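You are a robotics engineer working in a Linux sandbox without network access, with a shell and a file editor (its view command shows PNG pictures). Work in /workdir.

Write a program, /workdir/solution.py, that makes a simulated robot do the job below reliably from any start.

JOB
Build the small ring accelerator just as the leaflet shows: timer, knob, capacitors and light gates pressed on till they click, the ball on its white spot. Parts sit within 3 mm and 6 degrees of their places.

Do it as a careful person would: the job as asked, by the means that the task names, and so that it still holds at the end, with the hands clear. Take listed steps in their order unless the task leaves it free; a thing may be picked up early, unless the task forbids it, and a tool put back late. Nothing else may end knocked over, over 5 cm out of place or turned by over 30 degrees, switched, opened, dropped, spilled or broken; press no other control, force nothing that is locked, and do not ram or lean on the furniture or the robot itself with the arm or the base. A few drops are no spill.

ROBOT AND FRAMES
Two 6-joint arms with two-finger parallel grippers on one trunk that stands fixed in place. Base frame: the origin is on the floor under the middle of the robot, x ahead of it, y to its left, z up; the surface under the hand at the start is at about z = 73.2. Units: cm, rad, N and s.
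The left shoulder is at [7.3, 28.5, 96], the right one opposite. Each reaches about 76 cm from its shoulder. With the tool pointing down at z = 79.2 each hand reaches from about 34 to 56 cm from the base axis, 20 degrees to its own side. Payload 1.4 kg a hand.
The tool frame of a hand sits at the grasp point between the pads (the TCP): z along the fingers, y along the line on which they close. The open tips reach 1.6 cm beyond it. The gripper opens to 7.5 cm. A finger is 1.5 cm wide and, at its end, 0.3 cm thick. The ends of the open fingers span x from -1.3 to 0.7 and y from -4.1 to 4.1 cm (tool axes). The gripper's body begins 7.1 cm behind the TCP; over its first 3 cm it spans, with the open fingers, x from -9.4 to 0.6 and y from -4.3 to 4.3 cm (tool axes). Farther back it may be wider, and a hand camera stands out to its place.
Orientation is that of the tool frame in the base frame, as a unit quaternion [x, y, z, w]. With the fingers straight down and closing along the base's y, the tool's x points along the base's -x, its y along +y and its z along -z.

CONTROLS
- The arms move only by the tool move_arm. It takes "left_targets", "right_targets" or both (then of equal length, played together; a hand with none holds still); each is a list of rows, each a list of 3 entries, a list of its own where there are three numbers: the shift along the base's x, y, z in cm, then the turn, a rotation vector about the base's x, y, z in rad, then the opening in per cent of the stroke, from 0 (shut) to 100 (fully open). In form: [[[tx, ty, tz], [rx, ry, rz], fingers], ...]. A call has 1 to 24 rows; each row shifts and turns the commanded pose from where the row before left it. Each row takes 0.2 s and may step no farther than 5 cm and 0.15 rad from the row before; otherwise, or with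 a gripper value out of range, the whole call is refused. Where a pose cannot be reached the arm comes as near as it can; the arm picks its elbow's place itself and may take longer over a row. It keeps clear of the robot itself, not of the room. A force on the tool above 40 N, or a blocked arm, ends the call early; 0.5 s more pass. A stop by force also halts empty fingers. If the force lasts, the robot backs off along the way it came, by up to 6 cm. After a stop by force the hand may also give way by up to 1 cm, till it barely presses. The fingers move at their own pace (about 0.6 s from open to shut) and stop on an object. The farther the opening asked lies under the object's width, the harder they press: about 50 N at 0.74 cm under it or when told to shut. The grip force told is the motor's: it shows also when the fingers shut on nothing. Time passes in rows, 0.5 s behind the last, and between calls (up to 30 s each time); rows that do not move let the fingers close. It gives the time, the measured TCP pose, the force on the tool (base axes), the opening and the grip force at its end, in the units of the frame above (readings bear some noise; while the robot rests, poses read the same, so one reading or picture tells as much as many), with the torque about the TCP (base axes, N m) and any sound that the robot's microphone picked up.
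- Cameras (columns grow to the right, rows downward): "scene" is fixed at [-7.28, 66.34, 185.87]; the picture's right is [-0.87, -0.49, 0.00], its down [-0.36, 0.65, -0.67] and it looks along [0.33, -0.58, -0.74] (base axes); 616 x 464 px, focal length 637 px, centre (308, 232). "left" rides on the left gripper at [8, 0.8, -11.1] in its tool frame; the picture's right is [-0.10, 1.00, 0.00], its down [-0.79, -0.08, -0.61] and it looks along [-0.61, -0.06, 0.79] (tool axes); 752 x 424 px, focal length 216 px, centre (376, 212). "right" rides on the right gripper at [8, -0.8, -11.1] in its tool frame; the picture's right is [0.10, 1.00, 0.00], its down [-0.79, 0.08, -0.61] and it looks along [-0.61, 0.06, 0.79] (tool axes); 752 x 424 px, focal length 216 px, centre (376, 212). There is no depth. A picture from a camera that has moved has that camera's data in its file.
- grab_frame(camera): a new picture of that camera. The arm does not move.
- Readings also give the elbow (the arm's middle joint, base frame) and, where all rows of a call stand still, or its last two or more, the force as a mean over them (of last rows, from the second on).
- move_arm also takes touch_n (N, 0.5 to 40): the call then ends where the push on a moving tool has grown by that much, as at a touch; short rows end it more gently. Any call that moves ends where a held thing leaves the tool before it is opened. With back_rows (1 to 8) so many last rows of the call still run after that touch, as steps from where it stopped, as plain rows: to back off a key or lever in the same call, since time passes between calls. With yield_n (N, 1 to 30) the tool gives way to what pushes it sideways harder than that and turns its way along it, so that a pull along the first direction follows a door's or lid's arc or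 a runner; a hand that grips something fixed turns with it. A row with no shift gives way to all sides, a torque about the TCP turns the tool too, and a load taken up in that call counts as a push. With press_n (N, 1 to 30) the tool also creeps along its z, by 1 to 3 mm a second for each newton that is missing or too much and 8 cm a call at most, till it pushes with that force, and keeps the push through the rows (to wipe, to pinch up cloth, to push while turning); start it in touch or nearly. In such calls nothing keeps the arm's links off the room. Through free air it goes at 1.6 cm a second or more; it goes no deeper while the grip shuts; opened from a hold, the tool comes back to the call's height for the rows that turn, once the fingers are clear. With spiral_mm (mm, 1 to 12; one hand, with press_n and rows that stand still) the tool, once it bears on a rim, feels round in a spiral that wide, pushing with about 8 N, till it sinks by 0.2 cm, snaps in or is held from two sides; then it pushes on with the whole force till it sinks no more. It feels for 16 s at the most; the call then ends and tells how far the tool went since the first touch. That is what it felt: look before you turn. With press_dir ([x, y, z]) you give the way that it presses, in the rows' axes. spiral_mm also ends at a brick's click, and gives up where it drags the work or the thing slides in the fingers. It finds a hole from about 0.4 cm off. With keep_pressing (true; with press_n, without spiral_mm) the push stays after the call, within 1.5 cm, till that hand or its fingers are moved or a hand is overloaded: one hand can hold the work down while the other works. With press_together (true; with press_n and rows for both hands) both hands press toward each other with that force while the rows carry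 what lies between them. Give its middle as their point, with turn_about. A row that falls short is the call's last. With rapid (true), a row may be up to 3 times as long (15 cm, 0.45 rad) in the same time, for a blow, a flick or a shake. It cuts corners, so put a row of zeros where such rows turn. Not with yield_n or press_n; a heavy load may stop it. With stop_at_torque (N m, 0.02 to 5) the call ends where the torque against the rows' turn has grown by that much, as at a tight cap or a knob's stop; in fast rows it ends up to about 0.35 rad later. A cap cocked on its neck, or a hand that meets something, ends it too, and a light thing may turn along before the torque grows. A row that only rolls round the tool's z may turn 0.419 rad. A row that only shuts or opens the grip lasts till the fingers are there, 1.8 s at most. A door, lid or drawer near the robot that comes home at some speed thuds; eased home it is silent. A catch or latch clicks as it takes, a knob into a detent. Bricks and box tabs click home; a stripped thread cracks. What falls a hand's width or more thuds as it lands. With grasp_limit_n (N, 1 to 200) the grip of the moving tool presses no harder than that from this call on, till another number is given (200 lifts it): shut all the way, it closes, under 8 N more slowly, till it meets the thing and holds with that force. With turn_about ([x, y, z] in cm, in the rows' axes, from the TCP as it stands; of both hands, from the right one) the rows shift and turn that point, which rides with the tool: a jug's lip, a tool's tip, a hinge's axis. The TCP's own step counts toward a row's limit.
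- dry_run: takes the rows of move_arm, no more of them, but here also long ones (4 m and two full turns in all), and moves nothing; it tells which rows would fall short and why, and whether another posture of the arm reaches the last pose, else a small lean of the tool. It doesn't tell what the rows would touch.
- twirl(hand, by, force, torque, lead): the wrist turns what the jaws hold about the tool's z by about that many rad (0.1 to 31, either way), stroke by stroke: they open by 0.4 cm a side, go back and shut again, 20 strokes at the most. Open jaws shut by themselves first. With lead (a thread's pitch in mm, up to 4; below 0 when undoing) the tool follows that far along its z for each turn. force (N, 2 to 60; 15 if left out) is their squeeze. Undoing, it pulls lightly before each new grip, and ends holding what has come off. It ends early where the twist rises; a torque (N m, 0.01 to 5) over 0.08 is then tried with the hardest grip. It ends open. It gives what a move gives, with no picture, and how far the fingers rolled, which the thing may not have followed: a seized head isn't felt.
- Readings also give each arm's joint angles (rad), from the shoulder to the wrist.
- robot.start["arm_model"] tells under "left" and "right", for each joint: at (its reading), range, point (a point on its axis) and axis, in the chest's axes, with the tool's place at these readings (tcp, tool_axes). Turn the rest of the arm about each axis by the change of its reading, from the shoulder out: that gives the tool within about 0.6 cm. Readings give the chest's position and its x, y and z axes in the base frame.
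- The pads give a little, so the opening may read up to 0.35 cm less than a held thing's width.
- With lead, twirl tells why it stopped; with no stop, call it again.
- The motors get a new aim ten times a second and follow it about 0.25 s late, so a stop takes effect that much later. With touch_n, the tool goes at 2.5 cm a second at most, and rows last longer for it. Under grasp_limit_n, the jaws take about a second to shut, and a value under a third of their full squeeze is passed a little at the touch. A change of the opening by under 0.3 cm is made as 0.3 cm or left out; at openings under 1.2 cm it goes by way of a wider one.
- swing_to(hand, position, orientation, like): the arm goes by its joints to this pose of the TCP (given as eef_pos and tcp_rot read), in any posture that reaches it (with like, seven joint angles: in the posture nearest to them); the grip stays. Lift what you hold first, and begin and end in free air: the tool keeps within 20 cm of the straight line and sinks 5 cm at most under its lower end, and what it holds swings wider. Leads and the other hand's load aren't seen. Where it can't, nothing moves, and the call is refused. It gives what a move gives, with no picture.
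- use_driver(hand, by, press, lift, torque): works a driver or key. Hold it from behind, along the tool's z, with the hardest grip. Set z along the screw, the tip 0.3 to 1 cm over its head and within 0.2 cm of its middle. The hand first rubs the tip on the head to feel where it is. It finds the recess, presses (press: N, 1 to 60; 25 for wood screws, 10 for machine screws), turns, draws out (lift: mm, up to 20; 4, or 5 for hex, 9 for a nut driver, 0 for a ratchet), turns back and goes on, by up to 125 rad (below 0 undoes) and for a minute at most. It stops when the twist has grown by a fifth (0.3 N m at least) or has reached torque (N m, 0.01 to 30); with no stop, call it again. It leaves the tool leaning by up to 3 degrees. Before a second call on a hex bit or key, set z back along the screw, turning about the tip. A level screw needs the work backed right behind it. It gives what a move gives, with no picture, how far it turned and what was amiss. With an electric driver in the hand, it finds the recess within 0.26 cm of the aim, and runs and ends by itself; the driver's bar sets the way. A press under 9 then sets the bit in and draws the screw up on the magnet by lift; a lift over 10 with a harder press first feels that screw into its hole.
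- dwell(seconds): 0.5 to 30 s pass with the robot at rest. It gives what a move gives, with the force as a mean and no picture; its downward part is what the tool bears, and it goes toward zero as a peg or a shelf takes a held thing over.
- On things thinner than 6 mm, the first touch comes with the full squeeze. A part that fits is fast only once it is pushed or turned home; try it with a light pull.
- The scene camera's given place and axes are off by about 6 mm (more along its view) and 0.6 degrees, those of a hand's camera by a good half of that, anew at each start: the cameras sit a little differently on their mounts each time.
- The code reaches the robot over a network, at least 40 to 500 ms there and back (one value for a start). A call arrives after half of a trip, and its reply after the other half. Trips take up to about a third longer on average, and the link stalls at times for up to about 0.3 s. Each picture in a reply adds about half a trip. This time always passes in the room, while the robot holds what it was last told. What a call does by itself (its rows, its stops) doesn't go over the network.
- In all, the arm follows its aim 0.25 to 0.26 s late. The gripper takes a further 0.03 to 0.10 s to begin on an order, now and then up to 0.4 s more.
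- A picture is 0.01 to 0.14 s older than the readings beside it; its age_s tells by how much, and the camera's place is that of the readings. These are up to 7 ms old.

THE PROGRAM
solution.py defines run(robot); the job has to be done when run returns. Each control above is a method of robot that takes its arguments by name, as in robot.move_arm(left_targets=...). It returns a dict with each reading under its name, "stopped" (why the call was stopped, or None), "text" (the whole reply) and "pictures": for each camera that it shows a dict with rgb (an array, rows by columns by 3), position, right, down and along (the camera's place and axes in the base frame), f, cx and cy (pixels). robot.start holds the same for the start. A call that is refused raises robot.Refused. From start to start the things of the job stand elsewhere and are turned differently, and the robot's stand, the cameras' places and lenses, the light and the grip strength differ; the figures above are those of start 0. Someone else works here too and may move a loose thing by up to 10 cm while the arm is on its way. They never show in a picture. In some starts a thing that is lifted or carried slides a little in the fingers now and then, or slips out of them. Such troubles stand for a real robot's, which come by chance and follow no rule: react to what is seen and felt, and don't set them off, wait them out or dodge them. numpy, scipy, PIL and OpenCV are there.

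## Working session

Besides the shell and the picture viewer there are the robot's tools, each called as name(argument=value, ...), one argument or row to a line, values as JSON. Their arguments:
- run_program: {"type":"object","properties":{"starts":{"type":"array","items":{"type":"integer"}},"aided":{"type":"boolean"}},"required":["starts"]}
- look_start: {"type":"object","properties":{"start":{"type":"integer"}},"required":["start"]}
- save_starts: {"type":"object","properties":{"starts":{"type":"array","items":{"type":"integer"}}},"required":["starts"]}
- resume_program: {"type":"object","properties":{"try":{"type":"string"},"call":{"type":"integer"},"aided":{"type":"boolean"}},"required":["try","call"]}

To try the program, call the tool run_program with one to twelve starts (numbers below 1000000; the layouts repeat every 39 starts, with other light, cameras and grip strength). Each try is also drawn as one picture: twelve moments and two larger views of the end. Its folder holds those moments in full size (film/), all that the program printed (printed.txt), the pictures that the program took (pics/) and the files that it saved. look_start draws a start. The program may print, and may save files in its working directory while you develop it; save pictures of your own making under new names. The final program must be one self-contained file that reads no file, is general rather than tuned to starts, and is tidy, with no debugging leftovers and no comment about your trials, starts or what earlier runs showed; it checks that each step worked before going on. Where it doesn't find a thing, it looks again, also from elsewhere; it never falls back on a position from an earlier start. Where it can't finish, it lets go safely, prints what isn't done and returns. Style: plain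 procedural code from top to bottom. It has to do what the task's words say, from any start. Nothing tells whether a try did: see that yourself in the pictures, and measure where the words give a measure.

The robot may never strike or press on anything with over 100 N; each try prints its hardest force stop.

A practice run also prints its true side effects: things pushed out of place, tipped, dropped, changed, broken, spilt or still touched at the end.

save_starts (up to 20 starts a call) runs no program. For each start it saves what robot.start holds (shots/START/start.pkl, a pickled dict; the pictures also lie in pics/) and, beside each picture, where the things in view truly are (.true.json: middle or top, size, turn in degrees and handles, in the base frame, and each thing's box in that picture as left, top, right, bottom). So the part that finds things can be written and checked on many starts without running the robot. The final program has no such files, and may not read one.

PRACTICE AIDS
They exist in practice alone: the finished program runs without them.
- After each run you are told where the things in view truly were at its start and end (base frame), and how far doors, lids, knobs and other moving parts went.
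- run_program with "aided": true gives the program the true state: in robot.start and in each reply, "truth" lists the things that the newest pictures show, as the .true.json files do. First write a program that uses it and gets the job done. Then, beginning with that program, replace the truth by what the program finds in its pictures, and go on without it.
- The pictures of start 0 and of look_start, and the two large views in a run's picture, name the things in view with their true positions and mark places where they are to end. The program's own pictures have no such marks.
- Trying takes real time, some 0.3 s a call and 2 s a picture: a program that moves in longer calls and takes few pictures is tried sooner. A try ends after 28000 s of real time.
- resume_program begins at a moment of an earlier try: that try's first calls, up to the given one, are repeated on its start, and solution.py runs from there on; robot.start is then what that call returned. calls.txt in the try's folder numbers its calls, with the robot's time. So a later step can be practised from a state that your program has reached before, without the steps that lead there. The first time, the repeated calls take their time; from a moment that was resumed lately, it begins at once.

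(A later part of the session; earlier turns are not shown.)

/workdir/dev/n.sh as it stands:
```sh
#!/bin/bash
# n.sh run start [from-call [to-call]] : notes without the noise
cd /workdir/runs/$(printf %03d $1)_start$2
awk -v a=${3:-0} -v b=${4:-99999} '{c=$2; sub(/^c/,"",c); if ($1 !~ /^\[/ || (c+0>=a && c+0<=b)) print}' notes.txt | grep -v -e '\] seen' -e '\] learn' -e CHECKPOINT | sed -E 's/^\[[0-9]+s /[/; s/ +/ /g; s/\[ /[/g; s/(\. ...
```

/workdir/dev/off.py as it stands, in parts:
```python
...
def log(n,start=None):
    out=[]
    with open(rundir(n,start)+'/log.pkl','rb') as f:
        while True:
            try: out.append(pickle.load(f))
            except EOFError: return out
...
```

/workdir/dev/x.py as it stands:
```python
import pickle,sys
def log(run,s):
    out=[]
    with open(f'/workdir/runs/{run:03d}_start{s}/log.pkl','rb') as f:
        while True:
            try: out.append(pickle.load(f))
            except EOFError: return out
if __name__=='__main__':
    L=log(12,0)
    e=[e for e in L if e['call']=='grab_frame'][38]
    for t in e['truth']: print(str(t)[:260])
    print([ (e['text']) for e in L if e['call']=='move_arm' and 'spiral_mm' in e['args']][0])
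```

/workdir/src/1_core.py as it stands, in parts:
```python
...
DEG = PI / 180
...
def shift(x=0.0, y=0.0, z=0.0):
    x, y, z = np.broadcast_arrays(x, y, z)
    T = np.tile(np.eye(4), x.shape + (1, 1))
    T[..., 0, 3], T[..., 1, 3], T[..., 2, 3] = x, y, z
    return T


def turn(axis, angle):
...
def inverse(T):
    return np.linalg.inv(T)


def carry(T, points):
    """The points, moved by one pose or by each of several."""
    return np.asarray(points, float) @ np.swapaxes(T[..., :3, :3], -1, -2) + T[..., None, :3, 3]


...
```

run_program(
  starts=[2,7,39,40,42,44,45,47,55,58],
  aided=true,
)

```text
start 2: the program ran to its end; ended at 1462 s after 955 calls; force stops 0; side effects: none; picture: runs/013_start2/film.png
truly, at the start (base frame, cm): ring board middle [41.9, -13.5, 74.7], turned 179.0 degrees; track curve middle [28.1, 10.1, 74.5], turned -172.0 degrees; track curve middle [37.4, 12.5, 74.5], turned 2.0 degrees; track curve middle [45.3, 15.3, 74.5], turned 1.0 degrees; track curve middle [52.9, 14.1, 74.5], turned 2.0 degrees; orange coil stage middle [35.8, -44.8, 75.6], turned -103.0 degrees; blue coil stage middle [52.3, -33.0, 75.6], turned -155.0 degrees; lock clip middle [23.9, 22.9, 74.9], turned -100.0 degrees; lock clip middle [61.6, 29.4, 74.8], turned 53.0 degrees; lock clip middle [63.2, 8.5, 74.7], turned 102.0 degrees; lock clip middle [46.8, 29.5, 74.9], turned 148.0 degrees; lock clip middle [35.2, 28.0, 74.9], turned 11.0 degrees; lock clip middle [26.9, 30.4, 74.9], turned 174.0 degrees; running ball middle [62.0, -59.2, 73.7], turned 102.0 degrees; light gate middle [29.2, -33.1, 73.9], turned -68.0 degrees; light gate middle [31.5, -63.4, 73.9], turned 72.0 degrees
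truly, at the end (base frame, cm): ring board middle [42.0, -13.4, 74.7], turned 179.0 degrees; track curve middle [32.0, -18.3, 75.6], turned -136.0 degrees; track curve middle [32.1, -8.3, 75.6], turned 134.0 degrees; track curve middle [52.1, -8.5, 75.6], turned 44.0 degrees; track curve middle [52.9, 14.1, 74.5], turned 2.0 degrees; orange coil stage middle [42.1, -4.7, 76.7], turned 179.0 degrees; blue coil stage middle [41.9, -22.1, 76.7], turned -1.0 degrees; lock clip middle [23.9, 22.9, 74.9], turned -100.0 degrees; lock clip middle [61.6, 29.4, 74.8], turned 53.0 degrees; lock clip middle [63.2, 8.5, 74.7], turned 102.0 degrees; lock clip middle [35.2, 28.0, 74.9], turned 11.0 degrees; lock clip middle [26.9, 30.4, 74.9], turned 174.0 degrees; light gate middle [29.2, -33.1, 73.9], turned -68.0 degrees; light gate middle [31.5, -63.4, 73.9], turned 72.0 degrees; film capacitor middle [45.6, -44.5, 74.9], turned 179.0 degrees; film capacitor middle [44.4, 4.0, 74.9], turned -31.0 degrees

start 7: the program ran to its end; ended at 1541 s after 998 calls; force stops 0; side effects: none; picture: runs/013_start7/film.png
truly, at the start (base frame, cm): ring board middle [40.9, -23.8, 74.7], turned -94.0 degrees; track curve middle [26.8, 6.2, 74.5], turned -8.0 degrees; track curve middle [35.1, 8.7, 74.5], turned 4.0 degrees; track curve middle [43.6, 5.0, 74.5], turned -2.0 degrees; track curve middle [57.9, 2.9, 74.5], turned -75.0 degrees; orange coil stage middle [41.4, -53.4, 75.6], turned -16.0 degrees; blue coil stage middle [28.2, -50.0, 75.6], turned -83.0 degrees; lock clip middle [61.6, 19.4, 74.8], turned -98.0 degrees; lock clip middle [27.6, 22.5, 74.9], turned 67.0 degrees; lock clip middle [46.0, 28.9, 74.7], turned 114.0 degrees; lock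 clip middle [47.2, 16.5, 74.9], turned -93.0 degrees; lock clip middle [51.0, 16.5, 74.9], turned -75.0 degrees; lock clip middle [50.9, 22.9, 74.9], turned 113.0 degrees; running ball middle [37.9, -61.4, 73.9], turned 128.0 degrees; light gate middle [53.7, -58.9, 73.9], turned -49.0 degrees; light gate middle [61.9, -59.4, 73.8], turned -30.0 degrees
truly, at the end (base frame, cm): ring board middle [40.8, -23.7, 74.7], turned -94.0 degrees; track curve middle [27.3, 5.0, 74.5], turned -1.0 degrees; track curve middle [35.1, 8.7, 74.5], turned 4.0 degrees; track curve middle [36.6, -13.4, 75.6], turned 131.0 degrees; track curve middle [46.9, -51.9, 74.5], turned 146.0 degrees; orange coil stage middle [36.2, -51.7, 75.6], turned 0.0 degrees; blue coil stage middle [49.5, -24.4, 76.7], turned 86.0 degrees; lock clip middle [61.6, 19.4, 74.8], turned -98.0 degrees; lock clip middle [27.6, 22.5, 74.9], turned 67.0 degrees; lock clip middle [46.0, 28.9, 74.7], turned 114.0 degrees; lock clip middle [47.2, 16.5, 74.9], turned -93.0 degrees; lock clip middle [51.0, 16.5, 74.9], turned -75.0 degrees; lock clip middle [50.9, 22.9, 74.9], turned 113.0 degrees; running ball middle [37.9, -61.4, 73.9], turned 128.0 degrees; light gate middle [53.7, -58.9, 73.9], turned -49.0 degrees; light gate middle [61.9, -59.4, 73.8], turned -30.0 degrees

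start 39: the program ran to its end; ended at 1564 s after 946 calls; force stops 0; side effects: none; picture: runs/013_start39/film.png
truly, at the start (base frame, cm): ring board middle [40.1, -34.0, 74.7], turned -93.0 degrees; track curve middle [23.0, -1.4, 74.5], turned -3.0 degrees; track curve middle [30.6, -5.2, 74.5], turned -3.0 degrees; track curve middle [40.0, -5.8, 74.5], turned -170.0 degrees; track curve middle [54.0, -5.4, 74.5], turned -161.0 degrees; orange coil stage middle [28.5, -65.4, 75.6], turned -23.0 degrees; blue coil stage middle [26.7, -82.4, 75.6], turned -7.0 degrees; lock clip middle [33.8, 8.1, 74.9], turned -93.0 degrees; lock clip middle [48.7, 12.4, 74.9], turned 14.0 degrees; lock clip middle [52.7, 5.7, 74.9], turned -18.0 degrees; lock clip middle [57.8, 17.7, 74.7], turned -29.0 degrees; lock clip middle [37.8, 17.8, 74.7], turned -47.0 degrees; lock clip middle [23.8, 15.3, 74.9], turned 127.0 degrees; running ball middle [45.6, -81.1, 73.9], turned -157.0 degrees; light gate middle [22.2, -50.2, 73.9], turned 9.0 degrees; light gate middle [46.7, -60.4, 73.9], turned -71.0 degrees
truly, at the end (base frame, cm): ring board middle [40.3, -34.3, 74.7], turned -94.0 degrees; track curve middle [44.5, -44.6, 75.6], turned -49.0 degrees; track curve middle [34.5, -43.9, 75.6], turned -139.0 degrees; track curve middle [46.0, -24.6, 75.6], turned 41.0 degrees; track curve middle [36.0, -24.0, 75.6], turned 131.0 degrees; orange coil stage middle [31.6, -33.7, 76.7], turned -95.0 degrees; blue coil stage middle [48.9, -34.9, 76.7], turned 86.0 degrees; lock clip middle [33.8, 8.1, 74.9], turned -93.0 degrees; lock clip middle [48.7, 12.4, 74.9], turned 14.0 degrees; lock clip middle [52.7, 5.7, 74.9], turned -18.0 degrees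; lock clip middle [57.8, 17.7, 74.7], turned -29.0 degrees; lock clip middle [37.8, 17.8, 74.7], turned -47.0 degrees; lock clip middle [23.8, 15.3, 74.9], turned 127.0 degrees; running ball middle [45.6, -81.1, 73.9], turned -157.0 degrees; light gate middle [22.2, -50.2, 73.9], turned 9.0 degrees; light gate middle [46.7, -60.4, 73.9], turned -71.0 degrees

start 40: the program ran to its end; ended at 1634 s after 973 calls; force stops 0; side effects: none; picture: runs/013_start40/film.png
truly, at the start (base frame, cm): ring board middle [33.7, -19.2, 74.7], turned -94.0 degrees; track curve middle [19.5, 11.8, 74.5], turned 3.0 degrees; track curve middle [31.3, 10.2, 74.5], turned -8.0 degrees; track curve middle [39.6, 10.5, 74.5], turned 2.0 degrees; track curve middle [47.8, 8.7, 74.5], turned -6.0 degrees; orange coil stage middle [39.3, -64.3, 75.6], turned 102.0 degrees; blue coil stage middle [31.1, -52.5, 75.6], turned 15.0 degrees; lock clip middle [56.8, 19.2, 74.8], turned 106.0 degrees; lock clip middle [68.2, 4.2, 74.7], turned -174.0 degrees; lock clip middle [48.9, 33.0, 74.7], turned 112.0 degrees; lock clip middle [23.1, 24.6, 74.9], turned 6.0 degrees; lock clip middle [40.9, 27.9, 74.9], turned -123.0 degrees; lock clip middle [35.3, 32.9, 74.7], turned -148.0 degrees; running ball middle [53.8, -31.0, 73.9], turned -97.0 degrees; light gate middle [40.4, -45.5, 73.9], turned -72.0 degrees; light gate middle [31.2, -61.6, 73.9], turned -158.0 degrees
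truly, at the end (base frame, cm): ring board middle [33.7, -19.2, 74.7], turned -94.0 degrees; track curve middle [19.5, 11.8, 74.5], turned 3.0 degrees; track curve middle [29.5, -8.9, 75.6], turned 131.0 degrees; track curve middle [38.0, -29.5, 75.6], turned -49.0 degrees; track curve middle [39.5, -9.6, 75.6], turned 41.0 degrees; orange coil stage middle [25.1, -18.5, 76.7], turned -94.0 degrees; blue coil stage middle [42.4, -19.9, 76.7], turned 86.0 degrees; lock clip middle [56.8, 19.2, 74.8], turned 106.0 degrees; lock clip middle [29.5, 5.9, 74.9], turned 61.0 degrees; lock clip middle [48.9, 33.0, 74.7], turned 112.0 degrees; lock clip middle [23.1, 24.6, 74.9], turned 6.0 degrees; lock clip middle [40.9, 27.9, 74.9], turned -123.0 degrees; lock clip middle [35.3, 32.9, 74.7], turned -148.0 degrees; running ball middle [53.8, -31.0, 73.9], turned -97.0 degrees; light gate middle [40.4, -45.5, 73.9], turned -72.0 degrees; light gate middle [31.2, -61.6, 73.9], turned -158.0 degrees

start 42: the program ran to its end; ended at 1435 s after 944 calls; force stops 0; side effects: none; picture: runs/013_start42/film.png
truly, at the start (base frame, cm): ring board middle [39.0, -23.2, 74.7], turned -94.0 degrees; track curve middle [28.8, 8.0, 74.5], turned -1.0 degrees; track curve middle [36.3, 5.5, 74.5], turned -2.0 degrees; track curve middle [44.9, 7.1, 74.5], turned -12.0 degrees; track curve middle [56.5, 7.7, 74.5], turned 177.0 degrees; orange coil stage middle [27.4, -68.0, 75.6], turned 69.0 degrees; blue coil stage middle [32.3, -47.8, 75.6], turned 0.0 degrees; lock clip middle [47.9, 20.3, 74.9], turned 88.0 degrees; lock clip middle [30.0, 21.1, 74.9], turned -5.0 degrees; lock clip middle [25.4, 27.3, 74.7], turned 168.0 degrees; lock clip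 middle [22.6, -0.1, 74.9], turned 88.0 degrees; lock clip middle [46.1, 26.4, 74.8], turned -148.0 degrees; lock clip middle [64.2, 25.2, 74.7], turned 82.0 degrees; running ball middle [47.6, -53.1, 73.9], turned 107.0 degrees; light gate middle [49.9, -60.9, 73.9], turned -69.0 degrees; light gate middle [45.3, -70.6, 73.9], turned 142.0 degrees
truly, at the end (base frame, cm): ring board middle [38.9, -23.2, 74.7], turned -94.0 degrees; track curve middle [31.7, 6.3, 74.5], turned -7.0 degrees; track curve middle [34.6, -12.8, 75.6], turned 131.0 degrees; track curve middle [52.7, 1.1, 74.5], turned 30.0 degrees; track curve middle [42.9, -6.2, 75.6], turned 22.0 degrees; orange coil stage middle [30.3, -22.5, 76.7], turned -94.0 degrees; blue coil stage middle [47.5, -23.8, 76.7], turned 86.0 degrees; lock clip middle [40.2, -7.5, 76.5], turned -4.0 degrees; lock clip middle [50.0, -18.8, 76.5], turned -94.0 degrees; lock clip middle [25.4, 27.3, 74.7], turned 168.0 degrees; lock clip middle [37.8, -38.8, 76.0], turned -4.0 degrees; lock clip middle [46.1, 26.4, 74.8], turned -148.0 degrees; lock clip middle [64.2, 25.2, 74.7], turned 82.0 degrees; running ball middle [44.6, -51.4, 73.9], turned 70.0 degrees; light gate middle [49.9, -60.9, 73.9], turned -69.0 degrees; light gate middle [45.3, -70.6, 73.9], turned 142.0 degrees

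start 44: the program ran to its end; ended at 1579 s after 804 calls; force stops 0; side effects: none; picture: runs/013_start44/film.png
truly, at the start (base frame, cm): ring board middle [46.2, -19.5, 74.7], turned -90.0 degrees; track curve middle [30.4, 14.4, 74.5], turned 169.0 degrees; track curve middle [40.7, 8.8, 74.5], turned 0.0 degrees; track curve middle [52.7, 15.0, 74.5], turned -92.0 degrees; track curve middle [68.0, 15.7, 74.4], turned -3.0 degrees; orange coil stage middle [46.3, -47.6, 75.6], turned -170.0 degrees; blue coil stage middle [32.5, -45.0, 75.6], turned 85.0 degrees; lock clip middle [35.1, 28.3, 74.9], turned -76.0 degrees; lock clip middle [53.1, 25.8, 74.9], turned 179.0 degrees; lock clip middle [60.0, 22.1, 74.9], turned -138.0 degrees; lock clip middle [41.6, 23.3, 74.9], turned -92.0 degrees; lock clip middle [48.0, 31.8, 74.8], turned -131.0 degrees; lock clip middle [50.6, 4.2, 74.9], turned -36.0 degrees; running ball middle [60.3, -55.2, 73.9], turned 40.0 degrees; light gate middle [65.3, -57.5, 73.9], turned -9.0 degrees; light gate middle [68.6, -64.3, 73.7], turned -32.0 degrees
truly, at the end (base frame, cm): ring board middle [37.2, -58.8, 77.2], turned 31.0 degrees; track curve middle [30.4, 14.4, 74.5], turned 169.0 degrees; track curve middle [40.7, 8.8, 74.5], turned 0.0 degrees; track curve middle [52.7, 15.0, 74.5], turned -92.0 degrees; track curve middle [68.0, 15.7, 74.4], turned -3.0 degrees; orange coil stage middle [46.3, -47.6, 75.6], turned -170.0 degrees; blue coil stage middle [32.5, -44.9, 75.6], turned 85.0 degrees; lock clip middle [35.1, 28.3, 74.9], turned -76.0 degrees; lock clip middle [53.1, 25.8, 74.9], turned 179.0 degrees; lock clip middle [60.0, 22.1, 74.9], turned -138.0 degrees; lock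 clip middle [41.6, 23.3, 74.9], turned -92.0 degrees; lock clip middle [48.0, 31.8, 74.8], turned -131.0 degrees; lock clip middle [50.6, 4.2, 74.9], turned -36.0 degrees; running ball middle [60.3, -55.2, 73.9], turned 40.0 degrees; light gate middle [65.3, -57.5, 73.9], turned -9.0 degrees; light gate middle [68.6, -64.3, 73.7], turned -32.0 degrees

start 45: the program ran to its end; ended at 1481 s after 980 calls; force stops 1, the hardest at 40 N; side effects: none; picture: runs/013_start45/film.png
truly, at the start (base frame, cm): ring board middle [34.8, -7.5, 74.7], turned -94.0 degrees; track curve middle [22.3, 21.0, 74.5], turned 3.0 degrees; track curve middle [31.5, 21.1, 74.5], turned 4.0 degrees; track curve middle [42.2, 24.6, 74.5], turned 0.0 degrees; track curve middle [59.5, 17.4, 74.4], turned -85.0 degrees; orange coil stage middle [34.5, -41.2, 75.6], turned -92.0 degrees; blue coil stage middle [25.3, -37.0, 75.6], turned -113.0 degrees; lock clip middle [47.0, 38.0, 74.9], turned -27.0 degrees; lock clip middle [29.9, 35.3, 74.9], turned 172.0 degrees; lock clip middle [28.5, 41.7, 74.8], turned 131.0 degrees; lock clip middle [50.0, 29.6, 74.9], turned -100.0 degrees; lock clip middle [42.0, 38.6, 74.9], turned -86.0 degrees; running ball middle [29.2, -50.2, 73.9], turned 122.0 degrees; light gate middle [51.0, -31.4, 73.9], turned -132.0 degrees; light gate middle [23.3, -47.1, 73.9], turned -107.0 degrees; film capacitor middle [42.5, -53.6, 74.3], turned 169.0 degrees
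truly, at the end (base frame, cm): ring board middle [34.7, -7.5, 74.7], turned -94.0 degrees; track curve middle [22.3, 21.0, 74.5], turned 3.0 degrees; track curve middle [31.5, 21.1, 74.5], turned 4.0 degrees; track curve middle [42.2, 24.6, 74.5], turned 0.0 degrees; track curve middle [59.5, 17.4, 74.4], turned -85.0 degrees; orange coil stage middle [34.5, -41.2, 75.6], turned -92.0 degrees; blue coil stage middle [25.9, -33.3, 75.6], turned 60.0 degrees; lock clip middle [19.8, 36.1, 74.9], turned 63.0 degrees; lock clip middle [47.0, 38.0, 74.9], turned -27.0 degrees; lock clip middle [29.9, 35.3, 74.9], turned 172.0 degrees; lock clip middle [28.5, 41.7, 74.8], turned 131.0 degrees; lock clip middle [50.0, 29.6, 74.9], turned -100.0 degrees; lock clip middle [42.0, 38.6, 74.9], turned -86.0 degrees; running ball middle [29.2, -50.2, 73.9], turned 122.0 degrees; light gate middle [51.0, -31.4, 73.9], turned -132.0 degrees; light gate middle [23.3, -47.1, 73.9], turned -107.0 degrees

start 47: the program ran to its end; ended at 189 s after 127 calls; force stops 0; side effects: none; picture: runs/013_start47/film.png
truly, at the start (base frame, cm): ring board middle [33.0, -9.7, 74.7], turned -86.0 degrees; track curve middle [21.0, 28.8, 74.5], turned 9.0 degrees; track curve middle [31.5, 30.1, 74.5], turned 1.0 degrees; track curve middle [39.7, 38.1, 74.5], turned 175.0 degrees; track curve middle [49.4, 42.9, 74.5], turned 161.0 degrees; orange coil stage middle [55.2, -28.8, 75.6], turned 59.0 degrees; blue coil stage middle [19.3, -37.3, 75.6], turned -112.0 degrees; lock clip middle [26.9, 43.5, 74.9], turned -88.0 degrees; lock clip middle [46.9, 21.2, 74.9], turned 76.0 degrees; lock clip middle [32.4, 44.4, 74.9], turned -87.0 degrees; lock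 clip middle [36.2, 53.6, 74.7], turned 12.0 degrees; lock clip middle [51.7, 3.3, 74.9], turned -25.0 degrees; lock clip middle [66.1, 27.3, 74.7], turned -14.0 degrees; running ball middle [26.1, -46.9, 73.9], turned 47.0 degrees; light gate middle [57.9, -39.4, 73.7], turned 111.0 degrees; light gate middle [52.7, -47.8, 73.9], turned -139.0 degrees
truly, at the end (base frame, cm): ring board middle [33.0, -9.7, 74.7], turned -86.0 degrees; track curve middle [21.0, 28.8, 74.5], turned 9.0 degrees; track curve middle [31.5, 30.1, 74.5], turned 1.0 degrees; track curve middle [39.7, 38.1, 74.5], turned 175.0 degrees; track curve middle [49.4, 42.9, 74.5], turned 161.0 degrees; orange coil stage middle [55.2, -28.8, 75.6], turned 59.0 degrees; blue coil stage middle [19.3, -37.3, 75.6], turned -112.0 degrees; lock clip middle [46.9, 21.2, 74.9], turned 76.0 degrees; lock clip middle [36.2, 53.6, 74.7], turned 12.0 degrees; lock clip middle [51.7, 3.3, 74.9], turned -25.0 degrees; lock clip middle [66.1, 27.3, 74.7], turned -14.0 degrees; running ball middle [26.1, -46.9, 73.9], turned 47.0 degrees; light gate middle [57.9, -39.4, 73.7], turned 111.0 degrees; light gate middle [52.7, -47.8, 73.9], turned -139.0 degrees; film capacitor middle [41.1, -44.2, 74.3], turned -149.0 degrees; film capacitor middle [52.7, -8.7, 74.3], turned 111.0 degrees
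CRASH Trouble('the arm has not arrived: None')

start 55: the program ran to its end; ended at 1608 s after 977 calls; force stops 0; side effects: none; picture: runs/013_start55/film.png
truly, at the start (base frame, cm): ring board middle [45.6, 6.4, 74.7], turned 0.0 degrees; track curve middle [30.5, 30.7, 74.5], turned 6.0 degrees; track curve middle [40.4, 39.6, 74.5], turned 1.0 degrees; track curve middle [48.1, 38.6, 74.5], turned 5.0 degrees; track curve middle [61.0, 42.8, 74.5], turned 172.0 degrees; orange coil stage middle [48.3, -36.1, 75.6], turned 157.0 degrees; blue coil stage middle [41.8, -15.0, 75.6], turned -118.0 degrees; lock clip middle [52.8, 25.9, 74.9], turned 174.0 degrees; lock clip middle [41.0, 24.7, 74.9], turned -99.0 degrees; lock clip middle [67.9, 55.2, 74.7], turned 44.0 degrees; lock clip middle [52.3, 54.6, 74.9], turned 109.0 degrees; lock clip middle [45.3, 59.2, 74.9], turned -175.0 degrees; lock clip middle [33.2, 42.2, 74.9], turned 80.0 degrees; running ball middle [53.2, -27.5, 73.9], turned 164.0 degrees; light gate middle [64.1, -15.4, 73.9], turned -167.0 degrees; light gate middle [62.3, -25.6, 73.9], turned 136.0 degrees
truly, at the end (base frame, cm): ring board middle [46.0, 5.8, 74.7], turned 0.0 degrees; track curve middle [30.5, 30.7, 74.5], turned 6.0 degrees; track curve middle [40.4, 39.6, 74.5], turned 1.0 degrees; track curve middle [48.1, 38.6, 74.5], turned 5.0 degrees; track curve middle [61.0, 42.8, 74.5], turned 172.0 degrees; orange coil stage middle [48.3, -36.1, 75.6], turned 157.0 degrees; blue coil stage middle [45.9, 14.5, 76.7], turned -180.0 degrees; lock clip middle [52.8, 25.9, 74.9], turned 174.0 degrees; lock clip middle [41.0, 24.7, 74.9], turned -99.0 degrees; lock clip middle [67.9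, 55.2, 74.7], turned 44.0 degrees; lock clip middle [52.3, 54.6, 74.9], turned 109.0 degrees; lock clip middle [45.3, 59.2, 74.9], turned -175.0 degrees; lock clip middle [33.2, 42.2, 74.9], turned 80.0 degrees; running ball middle [53.2, -27.5, 73.9], turned 164.0 degrees; light gate middle [64.1, -15.4, 73.9], turned -167.0 degrees; light gate middle [62.3, -25.6, 73.9], turned 136.0 degrees

start 58: the program ran to its end; ended at 1614 s after 834 calls; force stops 0; side effects: none; picture: runs/013_start58/film.png
truly, at the start (base frame, cm): ring board middle [33.4, -29.7, 74.7], turned -91.0 degrees; track curve middle [24.2, 1.2, 74.5], turned -170.0 degrees; track curve middle [51.1, 23.2, 74.4], turned 161.0 degrees; track curve middle [38.4, -3.8, 74.5], turned -54.0 degrees; track curve middle [57.6, 5.6, 74.4], turned -173.0 degrees; orange coil stage middle [39.3, -55.8, 75.6], turned -81.0 degrees; blue coil stage middle [24.3, -56.1, 75.6], turned -169.0 degrees; lock clip middle [28.7, 19.4, 74.9], turned 132.0 degrees; lock clip middle [43.1, 6.6, 74.9], turned 67.0 degrees; lock clip middle [19.8, 13.9, 74.9], turned 26.0 degrees; lock clip middle [52.5, -8.3, 74.9], turned -10.0 degrees; lock clip middle [32.6, 6.3, 74.9], turned 38.0 degrees; lock clip middle [31.9, 11.8, 74.9], turned -67.0 degrees; running ball middle [31.8, -64.4, 73.9], turned -140.0 degrees; light gate middle [58.4, -78.1, 73.7], turned 131.0 degrees; light gate middle [50.5, -43.7, 73.9], turned -21.0 degrees
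truly, at the end (base frame, cm): ring board middle [33.4, -29.8, 74.7], turned -91.0 degrees; track curve middle [24.2, 1.2, 74.5], turned -170.0 degrees; track curve middle [51.1, 23.2, 74.4], turned 161.0 degrees; track curve middle [38.4, -3.8, 74.5], turned -54.0 degrees; track curve middle [57.6, 5.6, 74.4], turned -173.0 degrees; orange coil stage middle [39.3, -55.8, 75.6], turned -81.0 degrees; blue coil stage middle [42.1, -30.0, 76.7], turned 89.0 degrees; lock clip middle [28.7, 19.4, 74.9], turned 132.0 degrees; lock clip middle [43.1, 6.6, 74.9], turned 67.0 degrees; lock clip middle [19.8, 13.9, 74.9], turned 26.0 degrees; lock clip middle [52.5, -8.3, 74.9], turned -10.0 degrees; lock clip middle [32.6, 6.3, 74.9], turned 38.0 degrees; lock clip middle [31.9, 11.8, 74.9], turned -67.0 degrees; running ball middle [32.1, -65.3, 73.9], turned -161.0 degrees; light gate middle [58.4, -78.1, 73.7], turned 131.0 degrees; light gate middle [50.5, -43.7, 73.9], turned -21.0 degrees
```

```bash
cd /workdir && cat > dev/m.sh <<'EOF'
#!/bin/bash
# m.sh run start [from [to]]: the moves and troubles
cd /workdir/runs/$(printf %03d $1)_start$2
awk -v a=${3:-0} -v b=${4:-99999} '{c=$2; sub(/^c/,"",c); if ($1 !~ /^\[/ || (c+0>=a && c+0<=b)) print}' notes.txt | grep -E 'MOVE|TROUBLE|END|SLID|felt|held at|pressed|Error|MISSING' | sed -E 's/^\[[0-9]+s /[/; s/ +/ /g; s/\[ /[/g; s/ \]/]/g; s/(\.[0-9])[0-9]+/\1/g; s/(held at|felt|pressed|stuck)( True| False)? \[([^ ]+ [^ ]+ [^ ]+)[^]]*\].*/\1\2 [\3]/; s/(MOVE.*) \[[^]]*\]$/\1/; s/ 7[0-9]\.[0-9]?\]/]/g' | cut -c1-110
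EOF
dev/m.sh 13 2; dev/m.sh 13 44 | head -70
```

```text
[c51 p23] MOVE capacitor right [60.9 -52.6] 3.4 1.0 to [45.9 -39.6] False 8.6
[c75 p26] MOVE capacitor right [46.5 -41.5] 4.0 1.0 to [30.1 -54.7] False 5.5
[c97 p29] MOVE capacitor right [30.5 -54.6] 2.2 1.0 to [50.1 -13.1] True 0.5
[c123 p33] held at [0.1 -0.1 -9.4]
[c128 p33] felt [-0.4 0.5 -6.2]
[c130 p34] SLID [-0.0 0.7 -3.0 1.1 0.0 0.2]
[c145 p34] held at [13.8 3.8 -6.2]
[c155 p34] felt [-1.3 -0.4 -4.1]
[c172 p35] held at [27.7 7.1 -0.1]
[c184 p35] pressed False [28.6 6.9 3.9]
[c201 p36] held at [30.1 4.5 2.1]
[c213 p36] pressed False [29.7 4.3 8.2]
[c228 p37] TROUBLE the part does not go onto its place
[c244 p38] MOVE capacitor right [40.2 -57.7] 4.0 1.0 to [39.6 -58.3] False 7.6
[c267 p41] MOVE capacitor right [40.4 -57.] 4.0 1.0 to [46.7 -44.1] False 5.3
[c287 p44] MOVE capacitor right [46.8 -44.1] 2.2 1.0 to [50.2 -13.0] True 0.5
[c305 p48] held at [-0.4 0.6 -7.4]
[c310 p48] felt [-0.0 0.0 -6.7]
[c321 p50] held at [0.2 -0.4 -7.4]
[c326 p50] felt [-0.3 0.8 -8.0]
[c344 p52] held at [-0.0 -1.0 -5.9]
[c349 p52] felt [-0.7 0.1 -6.4]
[c364 p54] held at [0.5 -1. -5.6]
[c369 p54] felt [-0.1 0.6 -6.2]
[c373 p55] TROUBLE the part does not go onto its place
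[c390 p56] MOVE capacitor right [34.8 4.] 4.0 1.0 to [35.0 -12.9] True 1.0
[c410 p60] held at [-0.7 0.2 -4.7]
[c415 p60] felt [-0.1 0.3 -6.2]
[c417 p61] SLID [0.8 0.2 -1.1 0.1 -0.5 0.1]
[c431 p62] held at [-0.9 -0.5 -5.8]
[c436 p62] felt [-2.2 -3.0 -6.8]
[c449 p64] held at [-0.7 -0.6 -6.5]
[c454 p64] felt [-0.3 0.2 -7.2]
[c468 p66] held at [-0.8 0.0 -3.8]
[c473 p66] felt [-0.4 -1.0 -6.5]
[c477 p67] TROUBLE the part does not go onto its place
[c492 p68] MOVE capacitor right [46.6 -43.8] 4.0 1.0 to [35.0 -12.9] True 0.8
[c513 p72] held at [-0.7 -0.2 -6.2]
[c518 p72] felt [-0.0 -0.2 -7.5]
[c520 p73] SLID [-1.6 -0.6 -1.1 -0.2 4.3 -0.2]
[c524 p74] SLID [2.9 0.6 -0.5 0.6 -5.7 0.2]
[c532 p74] held at [-0.8 0.0 -3.1]
[c537 p74] felt [0.2 1.3 -5.6]
[c553 p76] held at [-0.7 0.2 -7.1]
[c558 p76] felt [0.5 0.3 -7.1]
[c572 p78] held at [-1.2 0.2 -4.4]
[c577 p78] felt [-0.3 0.5 -5.8]
[c581 p79] TROUBLE the part does not go onto its place
[c597 p80] MOVE capacitor right [44.4 4.1] 4.0 1.0 to [35.0 -12.9] True 1.1
[c616 p84] held at [-0.7 -0.6 -6.4]
[c621 p84] felt [-1.1 0.4 -6.7]
[c635 p86] held at [-0.2 0.0 -5.3]
[c640 p86] felt [0.3 -0.4 -6.0]
[c653 p88] held at [-0.1 -0.9 -5.4]
[c658 p88] felt [-1.2 0.0 -6.1]
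[c670 p90] held at [-0.8 -0.4 -6.3]
[c675 p90] felt [-0.8 -0.2 -6.8]
[c679 p91] TROUBLE the part does not go onto its place
[c694 p92] MOVE timer right [37.4 -31.7] 6.4 1.0 to [42.6 -12.9] True 1.8
[c723 p96] held at [-0.7 -0.4 -1.3]
[c726 p96] pressed True [-0.6 -0.6 0.3]
[c732 p97] MOVE knob right [58.5 -40.5] 1.9 1.0 to [40.6 -12.9] True 1.2
[c760 p101] held at [-0.5 -0.4 -0.9]
[c762 p101] pressed True [-0.9 0.6 1.1]
[c768 p102] MOVE blue coil right [53.3 -33.1] 4.6 1.0 to [44.4 -33.9] False 3.4
[c789 p105] MOVE blue coil right [44.4 -33.9] 4.6 1.0 to [42.5 -20.9] True 0.4
[c814 p109] held at [-0.1 0.5 -0.4]
[c820 p110] MOVE orange coil right [36.7 -44.5] 4.6 1.0 to [42.6 -4.9] True 0.5
[c842 p114] held at [0.6 -1.1 -1.5]
[c848 p115] MOVE track curve left [37.8 12.9] 3.2 1.0 to [32. -7.2] True 0.7
[c875 p119] held at [-0.6 0.5 -0.2]
[c881 p120] MOVE track curve right [28.3 10.5] 3.2 1.0 to [31.9 -18.6] True 0.8
[c891 p123] SLID [0.7 -1.2 0.7 0.1 0.0 3.1]
[c906 p124] held at [-0.8 0.2 -1.6]
[c912 p125] MOVE track curve left [45.9 15.9] 3.2 1.0 to [53.3 -7.3] True 3.6
[c937 p129] held at [-0.2 0.9 -18.2]
[c945 p129] felt [0.3 1.6 -2.5]
[c955 p130] MISSING ['capacitor', 'capacitor', 'track curve', 'lock clip', 'lock clip', 'lock clip', 'lock cli
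[c955 p130] END cpu 64.3 MB 335
[c51 p23] MOVE capacitor right [49.2 -58.7] 4.0 1.0 to [29.6 1.1] False 7.7
[c71 p26] MOVE capacitor right [30.5 -0.2] 4.0 1.0 to [32.5 3.1] False 5.4
[c92 p29] MOVE capacitor right [33.1 4.2] 2.2 1.0 to [46.0 -12.2] True 0.6
[c115 p33] held at [-0.4 0.2 -4.1]
[c120 p33] felt [-0.0 0.0 -5.7]
[c134 p35] held at [-0.0 0.0 -6.6]
[c139 p35] felt [-0.6 0.5 -7.4]
[c153 p37] held at [-0.1 0.2 -6.0]
[c158 p37] felt [-0.4 -0.5 -7.3]
[c171 p39] held at [0.0 -0.2 -6.4]
[c176 p39] felt [0.5 -0.2 -7.]
[c180 p40] TROUBLE the part does not go onto its place
[c195 p41] MOVE capacitor right [42.0 -69.3] 4.0 1.0 to [36.4 -56.1] False 7.8
[c218 p44] MOVE capacitor right [37.3 -54.8] 4.0 1.0 to [30.1 -9.9] False 5.4
[c240 p47] MOVE capacitor right [30.4 -10.0] 2.2 1.0 to [46.0 -12.2] True 0.6
[c256 p51] held at [-0.4 0.3 -7.7]
[c261 p51] felt [0.4 -0.9 -6.2]
[c263 p52] SLID [0.1 -0.9 -1.4 -3.0 0.1 -0.2]
[c277 p53] held at [-0.5 -0. -3.4]
[c282 p53] felt [-0.2 1.2 -7.3]
[c296 p55] held at [-0.3 0.2 -5.8]
[c301 p55] felt [-0.2 -0.1 -6.9]
[c314 p57] held at [-0.3 -0.0 -5.6]
[c319 p57] felt [-0.2 0.5 -6.9]
[c323 p58] TROUBLE the part does not go onto its place
[c339 p59] MOVE capacitor right [30.0 -2.0] 2.2 1.0 to [46.0 -12.2] True 1.6
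[c363 p63] held at [0.3 -0.3 -5.4]
[c368 p63] felt [-0.3 -0.6 -7.5]
[c384 p65] held at [0.0 -0.5 -6.4]
[c389 p65] felt [0.3 0.5 -7.9]
[c400 p67] held at [0.3 0.2 -5.5]
[c405 p67] felt [-0.1 0.1 -6.5]
[c420 p69] held at [-0.6 -0.1 -7.1]
[c425 p69] felt [-0.2 0.1 -7.7]
[c429 p70] TROUBLE the part does not go onto its place
[c445 p71] MOVE capacitor right [32.1 2.7] 2.2 1.0 to [45.9 -27.4] True 1.5
[c471 p75] held at [-0.0 0.3 -2.9]
[c477 p75] pressed True [-0.9 0.1 5.5]
[c483 p76] MOVE capacitor right [30.0 -2.1] 4.0 1.0 to [46.0 -12.2] True 0.8
[c507 p80] held at [-0.3 -0.5 -4.8]
[c512 p80] felt [-0.7 -0.5 -6.0]
[c527 p82] held at [0.0 -0.0 -3.5]
[c532 p82] felt [-0.5 0.0 -6.2]
[c534 p83] SLID [-3.7 0.1 -1.0 1.0 8.6 1.3]
[c547 p84] held at [0.5 0.8 -4.6]
[c552 p84] felt [0.2 2.6 -6.4]
[c554 p85] SLID [-2.6 -0.6 -2.1 -1.1 5.8 -0.5]
[c566 p86] held at [-0.7 -0.4 -2.6]
[c576 p86] pressed False [0.3 -1.3 2.5]
[c578 p87] SLID [3.8 -0.5 3.2 -0.4 -11.2 -1.4]
[c580 p87] TROUBLE the part does not go onto its place
[c595 p88] MOVE capacitor right [32.5 3.1] 4.0 1.0 to [46.0 -12.2] True 1.2
[c615 p92] held at [-0.8 -0.6 -5.6]
[c620 p92] felt [0.1 -1.2 -6.5]
[c634 p94] held at [-0.8 -0.3 -4.0]
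[c639 p94] felt [-0.1 0.1 -5.6]
[c641 p95] SLID [-3.6 0.1 -1.4 -0.3 8.8 -0.2]
[c653 p96] held at [0.2 0.2 -3.5]
[c658 p96] felt [0.8 1.7 -6.6]
[c676 p98] held at [-0.3 -0.2 -5.8]
[c681 p98] felt [0.0 2.3 -6.2]
[c683 p99] SLID [-1.4 -0.4 -3.0 -0.6 5.0 0.2]
[c685 p99] TROUBLE the part does not go onto its place
[c689 p100] SLID [7.4 0.0 1.6 0.3 -13.9 -0.4]
[c700 p100] MOVE timer right [56.3 -45.8] 4.0 1.0 to [46.0 -19.8] True 1.2
[c726 p104] held at [-0.0 0.2 -1.]
[c729 p104] pressed True [-0.2 -0.3 0.7]
[c735 p105] TROUBLE the board is not where it was
[c739 p106] MOVE timer right [46.0 -19.8] 4.0 1.0 to [45.9 -19.7] True 0.9
[c748 p109] TROUBLE the board is not where it was
```

```bash
cd /workdir && dev/n.sh 13 44 445 484 | cut -c1-150; cat dev/s.py; ls runs/013_start44/show | sed -n '1,400p' | grep -E '^0(3[0-5]|7[3-6])'
```

```text
[c445 p71] rise [1.6 -0.0 -39.9 0.0 0.1 -0.1] lag [1.8 1.1 3.1] [-0.4 0.2 -0.5]
[c445 p71] MOVE capacitor right [32.1 2.7 74.8] 2.2 1.0 to [45.9 -27.4 74.2 ] True 1.5 [0. -0.1 -0.9]
[c447 p72] recheck capacitor False 0.7 0.7 [-0.4 -0.2 -0.6 -0.3 -0.4 0.2]
[c447 p72] recheck track curve False 0.6 0.8 [-0.4 -0.7 -0.0 -0.8 -0.6 0.2]
[c447 p72] recheck track curve False 0.8 0.8 [-0.4 0.4 -0.1 -0.0 0.0 0.2]
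[c447 p72] recheck capacitor True 0.7 0.5 [0.3 4.1 -0.3 -0.0 -0.2 0.6]
[c447 p72] lower [-2.1 2.3 -53.5 -0.4 -0.3 0.6] lag [0. 0. 0.] [-2.3 -3.7 -0.5]
[c448 p72] lower [0.3 -1.1 -21.1 0.0 0.2 -0. ] lag [0.3 -1.1 0.2] [-1.5 -2. -1. ]
[c449 p72] lower [-0.1 1.3 -8.5 0.2 -0.1 0.2] lag [0.2 0.2 0.1] [-2.1 -3.6 1.1]
[c450 p72] lower [0.0 -1.7 -1.8 -0.2 0.1 -0.3] lag [0.2 -1.5 -1.1] [3.3 2.4 0.1]
[c451 p72] settle [1.5 2.2 3.1 0.3 0.0 -0.0]
[c453 p73] refit 0.7 0.5 [-1.0 0.2 -0.4 -0.1 -0.2 -0.2] free 0.0 [-1.2 3.4 -0.8 -0.3 -0.0 -0.5]
[c453 p73] settle [1.0 -3.6 -0.9 0.2 0.1 -0.5]
[c455 p73] shut 2.1 52.2 [0.3 1.1 2.3 -0.1 0.4 -0.0]
[c457 p74] refit 0.6 0.8 [-0.1 -0.0 -0.3 0.0 -0.1 0.3 ] free -0.1 [-0.2 0.2 1.0 1.8 0.0 -0.0]
[c457 p74] settle [-6.6 0.7 -5.1 0.3 0.5 0.0]
[c458 p74] settle [4.3 0.1 5.1 -0.0 -0.6 0.1 ]
[c459 p74] lower [-1.8 -0.9 -20.7 -0.0 0.4 -0.1] lag [0. 0. 0.] [4.3 -0.4 -0.1]
[c460 p74] lower [0.1 -0.1 -16.3 -0.1 0.1 -0. ] lag [0.1 -0.1 -1.1] [0.8 0.4 0.1]
[c461 p74] lower [-0.4 0.5 -14.0 -0.1 -0.0 0.1] lag [-0.3 0.4 -3.6] [-1.8 -0.3 0.1]
[c463 p75] refit 0.6 0.8 [0.0 -0.0 -0.1 -0.0 -0.2 0.3] free -0.1 [0.0 -0.1 -0.3 -0.0 -0.3 0.4]
[c463 p75] settle [-0.2 -0.8 -1.9 -0.3 0.2 -0.0]
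[c464 p75] settle [2.8 -0.8 3.0 0. -0.0 -0.0]
[c465 p75] settle [-0.8 -0.2 -1.6 -0.0 0.2 0.0]
[c466 p75] lower [0.1 -0.1 -9.2 -0.0 0.1 0.0] lag [0. 0. 0.] [-0.6 0. 0.3]
[c467 p75] lower [0.7 0.1 -7.0 -0.0 -0.2 -0.3] lag [0.7 0.1 -0.7] [0.1 0.1 -0.1]
[c468 p75] lower [0.3 0.2 -5.0 0.2 -0.1 0.1] lag [1.1 0.4 -1.7] [-3.7 -0.1 1.1]
[c469 p75] lower [0.1 1.1 -4.4 0.0 -0.2 -0.0] lag [1.2 1.5 -4.1] [-1.8 0.5 0.9]
[c470 p75] lower [-0.0 -0.5 -2.9 0.0 -0.0 -0.1] lag [1.1 1.0 -5.6] [1.5 0.2 3.3]
[c471 p75] held at [-0.0 0.3 -2.9 0.0 -0.0 -0.1] False
[c471 p75] press [-0.0 0.3 -2.9 0.0 -0.0 -0.1] lag [1.0 1.3 -8.6] [-0.2 -0.2 2.8]
[c472 p75] press [-0.2 0.3 -1.9 -0.1 0.0 0.1] lag [0.9 1.4 -14.6] [-0.5 -0.4 4.7]
[c473 p75] press [-0.6 0.0 -0.5 -0.2 0.1 0.1] lag [0.5 1.0 -20.2] [-0.3 0.4 8.3]
[c474 p75] press [-0.6 -0.2 0. -0.0 0.2 0.0] lag [0.4 0.8 -26.7] [-0.5 0. 8.6]
[c475 p75] press [-0.7 -0.3 1.1 0.0 -0.2 0.2 ] lag [0.4 0.7 -32.5] [2.6 -0.2 10.7]
[c476 p75] press [-0.6 -0.3 2.5 -0.1 -0.2 -0.1] lag [0.5 0.6 -38.1] [-1.2 -0.8 14.7]
[c477 p75] TEXT ['heard: snap']
[c477 p75] pressed True [-0.9 0.1 5.5 0.0 0.1 -0.0] [0.3 0.3 15.6]
[c480 p75] rise [1.5 0.0 -0.6 0.0 -0.3 -0. ] lag [1.6 0.0 4.3] [-1. -0.5 -0.4]
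[c481 p75] rise [-0.1 1.6 -10.5 0.1 -0.1 0.1] lag [1.4 1.8 5.8] [1.9 -0.5 -1.6]
[c482 p75] rise [-1.3 -0.5 -41.3 0.2 0.1 0.0] lag [0.0 1.3 4.4] [0.9 1.1 -1.5]
[c483 p76] refit 0.6 0.9 [0.2 0.1 0.0 -0.0 0.1 -0.0] free -0.1 [0.6 0.9 -1.1 0.5 -0.4 -0.1]
[c483 p76] MOVE capacitor right [30.0 -2.1 74.8] 4.0 1.0 to [46.0 -12.2 74.2 ] True 0.8 [-0.0 0.0 -1. ]
# s.py run start pattern [pattern...] : sheet of overlays; pattern = pic[:tag]
import sys,glob,cv2,numpy as np
d=f'/workdir/runs/{int(sys.argv[1]):03d}_start{sys.argv[2]}/show'; ims=[]; size=330
for p in sys.argv[3:]:
    n,_,t=p.partition(':'); fs=sorted(glob.glob(f'{d}/{int(n):03d}_*{t}*.jpg'))
    for f in fs[-1:]:
        im=cv2.imread(f); k=size/max(im.shape[:2]); im=cv2.resize(im,None,fx=k,fy=k,interpolation=cv2.INTER_AREA)
        ims.append(np.pad(im,((0,size-im.shape[0]),(0,size-im.shape[1]),(0,0))))
n=min(4,len(ims))
while len(ims)%n: ims.append(ims[0]*0)
cv2.imwrite('/workdir/v/a.png',np.vstack([np.hstack(ims[i:i+n]) for i in range(0,len(ims),n)]))
030_0055_hover.jpg
031_0056_grasp.jpg
032_0057_hand.jpg
032_0058_board.jpg
033_0059_hand.jpg
033_0060_board.jpg
034_0061_hand.jpg
034_0062_board.jpg
035_0063_hand.jpg
035_0064_board.jpg
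073_0125_grasp.jpg
074_0126_hand.jpg
074_0127_board.jpg
075_0128_hand.jpg
075_0129_board.jpg
076_0130_board.jpg
076_0131_seat.jpg
```

```bash
cd /workdir && for s in 7 39 40 42 45 55 58; do echo == $s; dev/m.sh 13 $s | awk '/MOVE/{k=$4} k=="capacitor"' | grep -E 'held|felt|pressed|MOVE.*True' | sed -E 's/^\[c[0-9]+ p[0-9]+\] //; s/MOVE capacitor (\w+) \[[^]]*\] ([0-9.]+).*/\n\1 \2:/; s/held at \[[^ ]+ [^ ]+ ([^ ]+)\]/h\1/; s/felt \[[^ ]+ [^ ]+ ([^ ]+)\]/f\1/; s/pressed (\w)\w+ \[[^ ]+ [^ ]+ ([^ ]+)\]/P\1\2/' | tr '\n' ' ' | sed 's/  /\n/g'; echo; done
```

```text
== 7
 right 2.2: h-8.8 f-6.0 h-3.1 f-6. h-4.4 f-5.5 h-4.6 f-6.3
right 2.2: h-6.0 f-6.7 h-5.3 f-7.0 h-5.1 f-6.5 h-5.9 f-6.8
right 4.0:
right 4.0: h-4. f-6.2 h-6.7 f-7.1 h-6.0 f-6.1 h-6.0 f-6.9
right 4.0: h-4.1 f-6.8 h-2.4 PT3.6
right 2.2:
right 2.2: h-6.2 f-6.5 h-5.3 f-6.5 h-5.9 f-6.5 h-5.8 f-6.3 
== 39
 right 2.2: h-4.5 f-5.9 h-5.9 f-6.8 h-5.2 f-6.3 h-4.7 f-6.3
right 2.2: h-5.7 f-7.1 h-15.1 h-15.3 h-15.2
right 4.0: h-2.6 PT4.2
right 2.2: h-4.5 f-6.3 h-5.0 f-6.1 h-6.1 f-6.5 h-6.2 f-5.4
right 2.2: h-5.9 f-7.1 h-6.6 f-7.7 h-6.2 f-6.7 h-5.9 f-6.4
right 4.0: 
== 40
 right 2.2: h-4.5 f-6.5 h-5.3 f-6.5 h-5.8 f-7.2 h-6.0 f-7.8
right 2.2: h-6.7 f-7.1 h-5.6 f-7.1 h-5.7 f-7.1 h-6.7 f-8.0
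right 4.0: h-2.8 PT4.2
right 2.2: h-6.4 f-7.2 h-5.5 f-7.1 h-6.8 f-7.2 h-5.4 f-6.7
right 4.0: h-3.0 f-5.3 h-5.8 f-7.9 h-5.3 f-6.4 h-2.8 PT3.2 
== 42
 right 2.2: h-4.9 f-6.5 h-5.9 f-6.3 h-5.5 f-6.4 h-5.1 f-6.8
right 2.2: h-6.9 f-7.6 h-6.1 f-7.7 h-6.9 f-6.7 h-5.6 f-2.8 PT4.3
right 4.0: TROUBLE the arm has not arrived: stopped in row 17 (right hand): the held thing left the tool; the
 right 2.2: h-3.8 f-6.3 h-3.6 f-6.3 h-5.5 f-6.1 h-5.2 f-5.9
right 4.0: h-3.7 f-4.7 h-1.9 PT3.7 
== 45
 right 2.2: h-4.6 f-7.1 h-5.8 f-6.2 h-5.7 f-6.9 h-5.1 f-6.6
right 2.2: h-4.1 f-6.4 h-4.7 f-6.2 h-6.0 f-6.4 h-4.8 f-6.2
right 4.0: h-6.0 f-6.2 h-4.8 f-7.0 h1.1 PF8.0 h-1.8 PT1.4
right 4.0: h-5.2 f-5.7 h-7.1 f-8.1 h-5.6 f-6.7 h-8.6 f-6.0
right 4.0: h-5.7 f-7.0 h-4.6 f-6.0 h-5.4 f-6.0 h-5.1 f-6.7
right 2.2: h-3.6 f-6.1 h-5.8 f-6.5 h-6.2 f-6.8 h-6.2 f-7.1 
== 55
 left 2.2: h-3.8 f-7.5 h-5.5 f-3.7 h-3.1 f-9.0 h-5.3 f-6.7
right 4.0: h-5.6 f-6.4 h-6.8 f-7.3 h-4.3 f-6.2 h-7.5 f-8.4
left 2.2: h-4.8 f-6.2 h-5.2 f-6.0 h-5.1 f-6.1 h-6.8 f-6.1
right 2.2: h-7.4 f-7.1 h-6.1 f-8.5 h-6.3 f-10.0 h-5.3 f-6.2
right 2.2: h-5.2 f-7.1 h-5.9 f-7.1 h-5.7 f-7.6 h-6.1 f-7.0 
== 58
 right 2.2: h-7.2 f-7.1 h-6.4 f-7.3 h-6.9 f-7.0 h-7.3 f-7.5
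right 2.2: h-4.8 f-6.8 h-4.9 f-6.8 h-5.3 f-6.5 h-4.4 f-4.5
right 4.0: h-5.4 f-5.5 h-6.4 f-8.1 h-6.8 f-7.3 h-6.9 f-7.5
right 4.0: h-4.5 f-6.3 h-4.6 f-4.9 h-7.3 f-7.2 h-6.9 f-7.8
right 4.0: h-5.0 f-6.3 h-3.1 f-5.6 h-6.7 f-4.5 h-4.1 f-6.5 
```

```bash
cd /workdir/dev && cat > e2.py <<'EOF'
from off import *
from x import log
for s in (2,44,58):
  L=log(13,s); n=0; rows=[]
  for k,e in enumerate(L):
    if e['call']!='grab_frame': continue
    n+=1
    w=e['world']; a=[a for a in w['arms'] if a['load'] is not None]
    if not a or w['parts'][a[0]['load']]['kind']!='capacitor': continue
    tr=e['truth']; b=[t for t in tr if 'board' in t['name']]; cs=[t for t in tr if 'capac' in t['name']]
    if not b or not cs: continue
    b=b[0]; B=shift(*b['middle'])@turn('z',b['turn_deg']*DEG) if 'turn_deg' in b else None
    if B is None: print(b); break
    for c in cs:
        p=carry(inverse(B),[c['middle']])[0]
        if abs(p[1])<1 and c['middle'][2]<76.9: print(s,n,k,np.round(p[:2],2),round(c['middle'][2]-75.9,2),round(c['turn_deg']-b['turn_deg'],1),c.get('size'))
EOF
python e2.py | head -70
```

```text
{'name': 'ring board', 'centre': [41.9, -13.5, 74.7], 'size': [35.2, 25.6, 2.9], 'yaw': 179.0, 'tilt': 0, 'foot_top_z': [73.2, 76.1]}
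{'name': 'ring board', 'centre': [46.2, -19.5, 74.7], 'size': [35.2, 25.6, 2.9], 'yaw': -90.0, 'tilt': 0, 'foot_top_z': [73.2, 76.1]}
{'name': 'ring board', 'centre': [33.4, -29.7, 74.7], 'size': [35.2, 25.6, 2.9], 'yaw': -91.0, 'tilt': 0, 'foot_top_z': [73.2, 76.1]}
```

```bash
cd /workdir/dev && sed -i "s/'middle'/'centre'/g; s/turn_deg/yaw/g; s/c.get('size'))/c['tilt'],c['foot_top_z'])/" e2.py && python e2.py | head -60; python s.py 13 44 33:hand 34:hand 35:hand 36:hand 74:hand 75:hand 76:seat 33:board
```

```text
2 49 312 [-7.6  -0.03] 0.7 -180.0 1 [74.9, 78.3]
2 51 328 [-7.51  0.27] 0.8 -180.0 1 [75.0, 78.5]
2 53 351 [-7.6  -0.03] 0.8 -180.0 1 [74.9, 78.4]
2 55 371 [-7.5   0.07] 0.7 -180.0 1 [74.9, 78.4]
44 51 251 [-7.5 -0.3] 0.9 180.0 0 [75.0, 78.5]
44 52 263 [-7.7 -0.2] 0.8 180.0 1 [75.0, 78.5]
44 54 284 [-7.6  0. ] 0.8 180.0 1 [74.9, 78.4]
44 56 303 [-7.6  0. ] 0.7 180.0 1 [74.9, 78.3]
44 58 321 [-7.6  0. ] 0.8 181.0 1 [74.9, 78.4]
44 64 370 [-7.6  0. ] 0.8 180.0 1 [75.0, 78.5]
44 66 391 [-7.5  0. ] 0.9 180.0 1 [75.1, 78.6]
44 68 407 [-7.6  0. ] 0.8 180.0 1 [75.0, 78.4]
44 70 427 [-7.6  0. ] 0.8 180.0 2 [74.9, 78.4]
44 81 514 [-7.6 -0.1] 0.8 0.0 1 [74.9, 78.4]
44 83 534 [-7.6  0. ] 0.7 0.0 2 [74.9, 78.4]
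44 85 554 [-7.4 -0.1] 0.7 -2.0 6 [74.8, 78.5]
44 87 578 [-7.8  0. ] 0.6 -2.0 13 [74.6, 78.4]
44 93 622 [-7.6  0. ] 0.9 0.0 2 [75.0, 78.5]
44 95 641 [-7.6  0. ] 0.8 0.0 2 [74.9, 78.4]
44 97 660 [-7.4 -0.1] 0.8 -1.0 7 [74.9, 78.5]
44 99 683 [-7.4  0. ] 0.7 0.0 7 [74.8, 78.5]
58 55 275 [-7.5   0.07] 0.9 0.0 1 [75.1, 78.5]
58 57 295 [-7.5   0.07] 0.8 0.0 1 [75.0, 78.5]
58 59 312 [-7.6   0.07] 0.8 0.0 1 [74.9, 78.4]
58 61 330 [-7.6  -0.03] 0.5 0.0 0 [74.7, 78.1]
58 79 479 [-7.6   0.07] 0.7 0.0 1 [74.9, 78.4]
58 81 500 [-7.6   0.07] 0.7 0.0 2 [74.8, 78.3]
58 83 517 [-7.7   0.07] 0.7 0.0 7 [74.7, 78.4]
58 85 536 [-7.8   0.06] 0.7 0.0 7 [74.7, 78.4]
```

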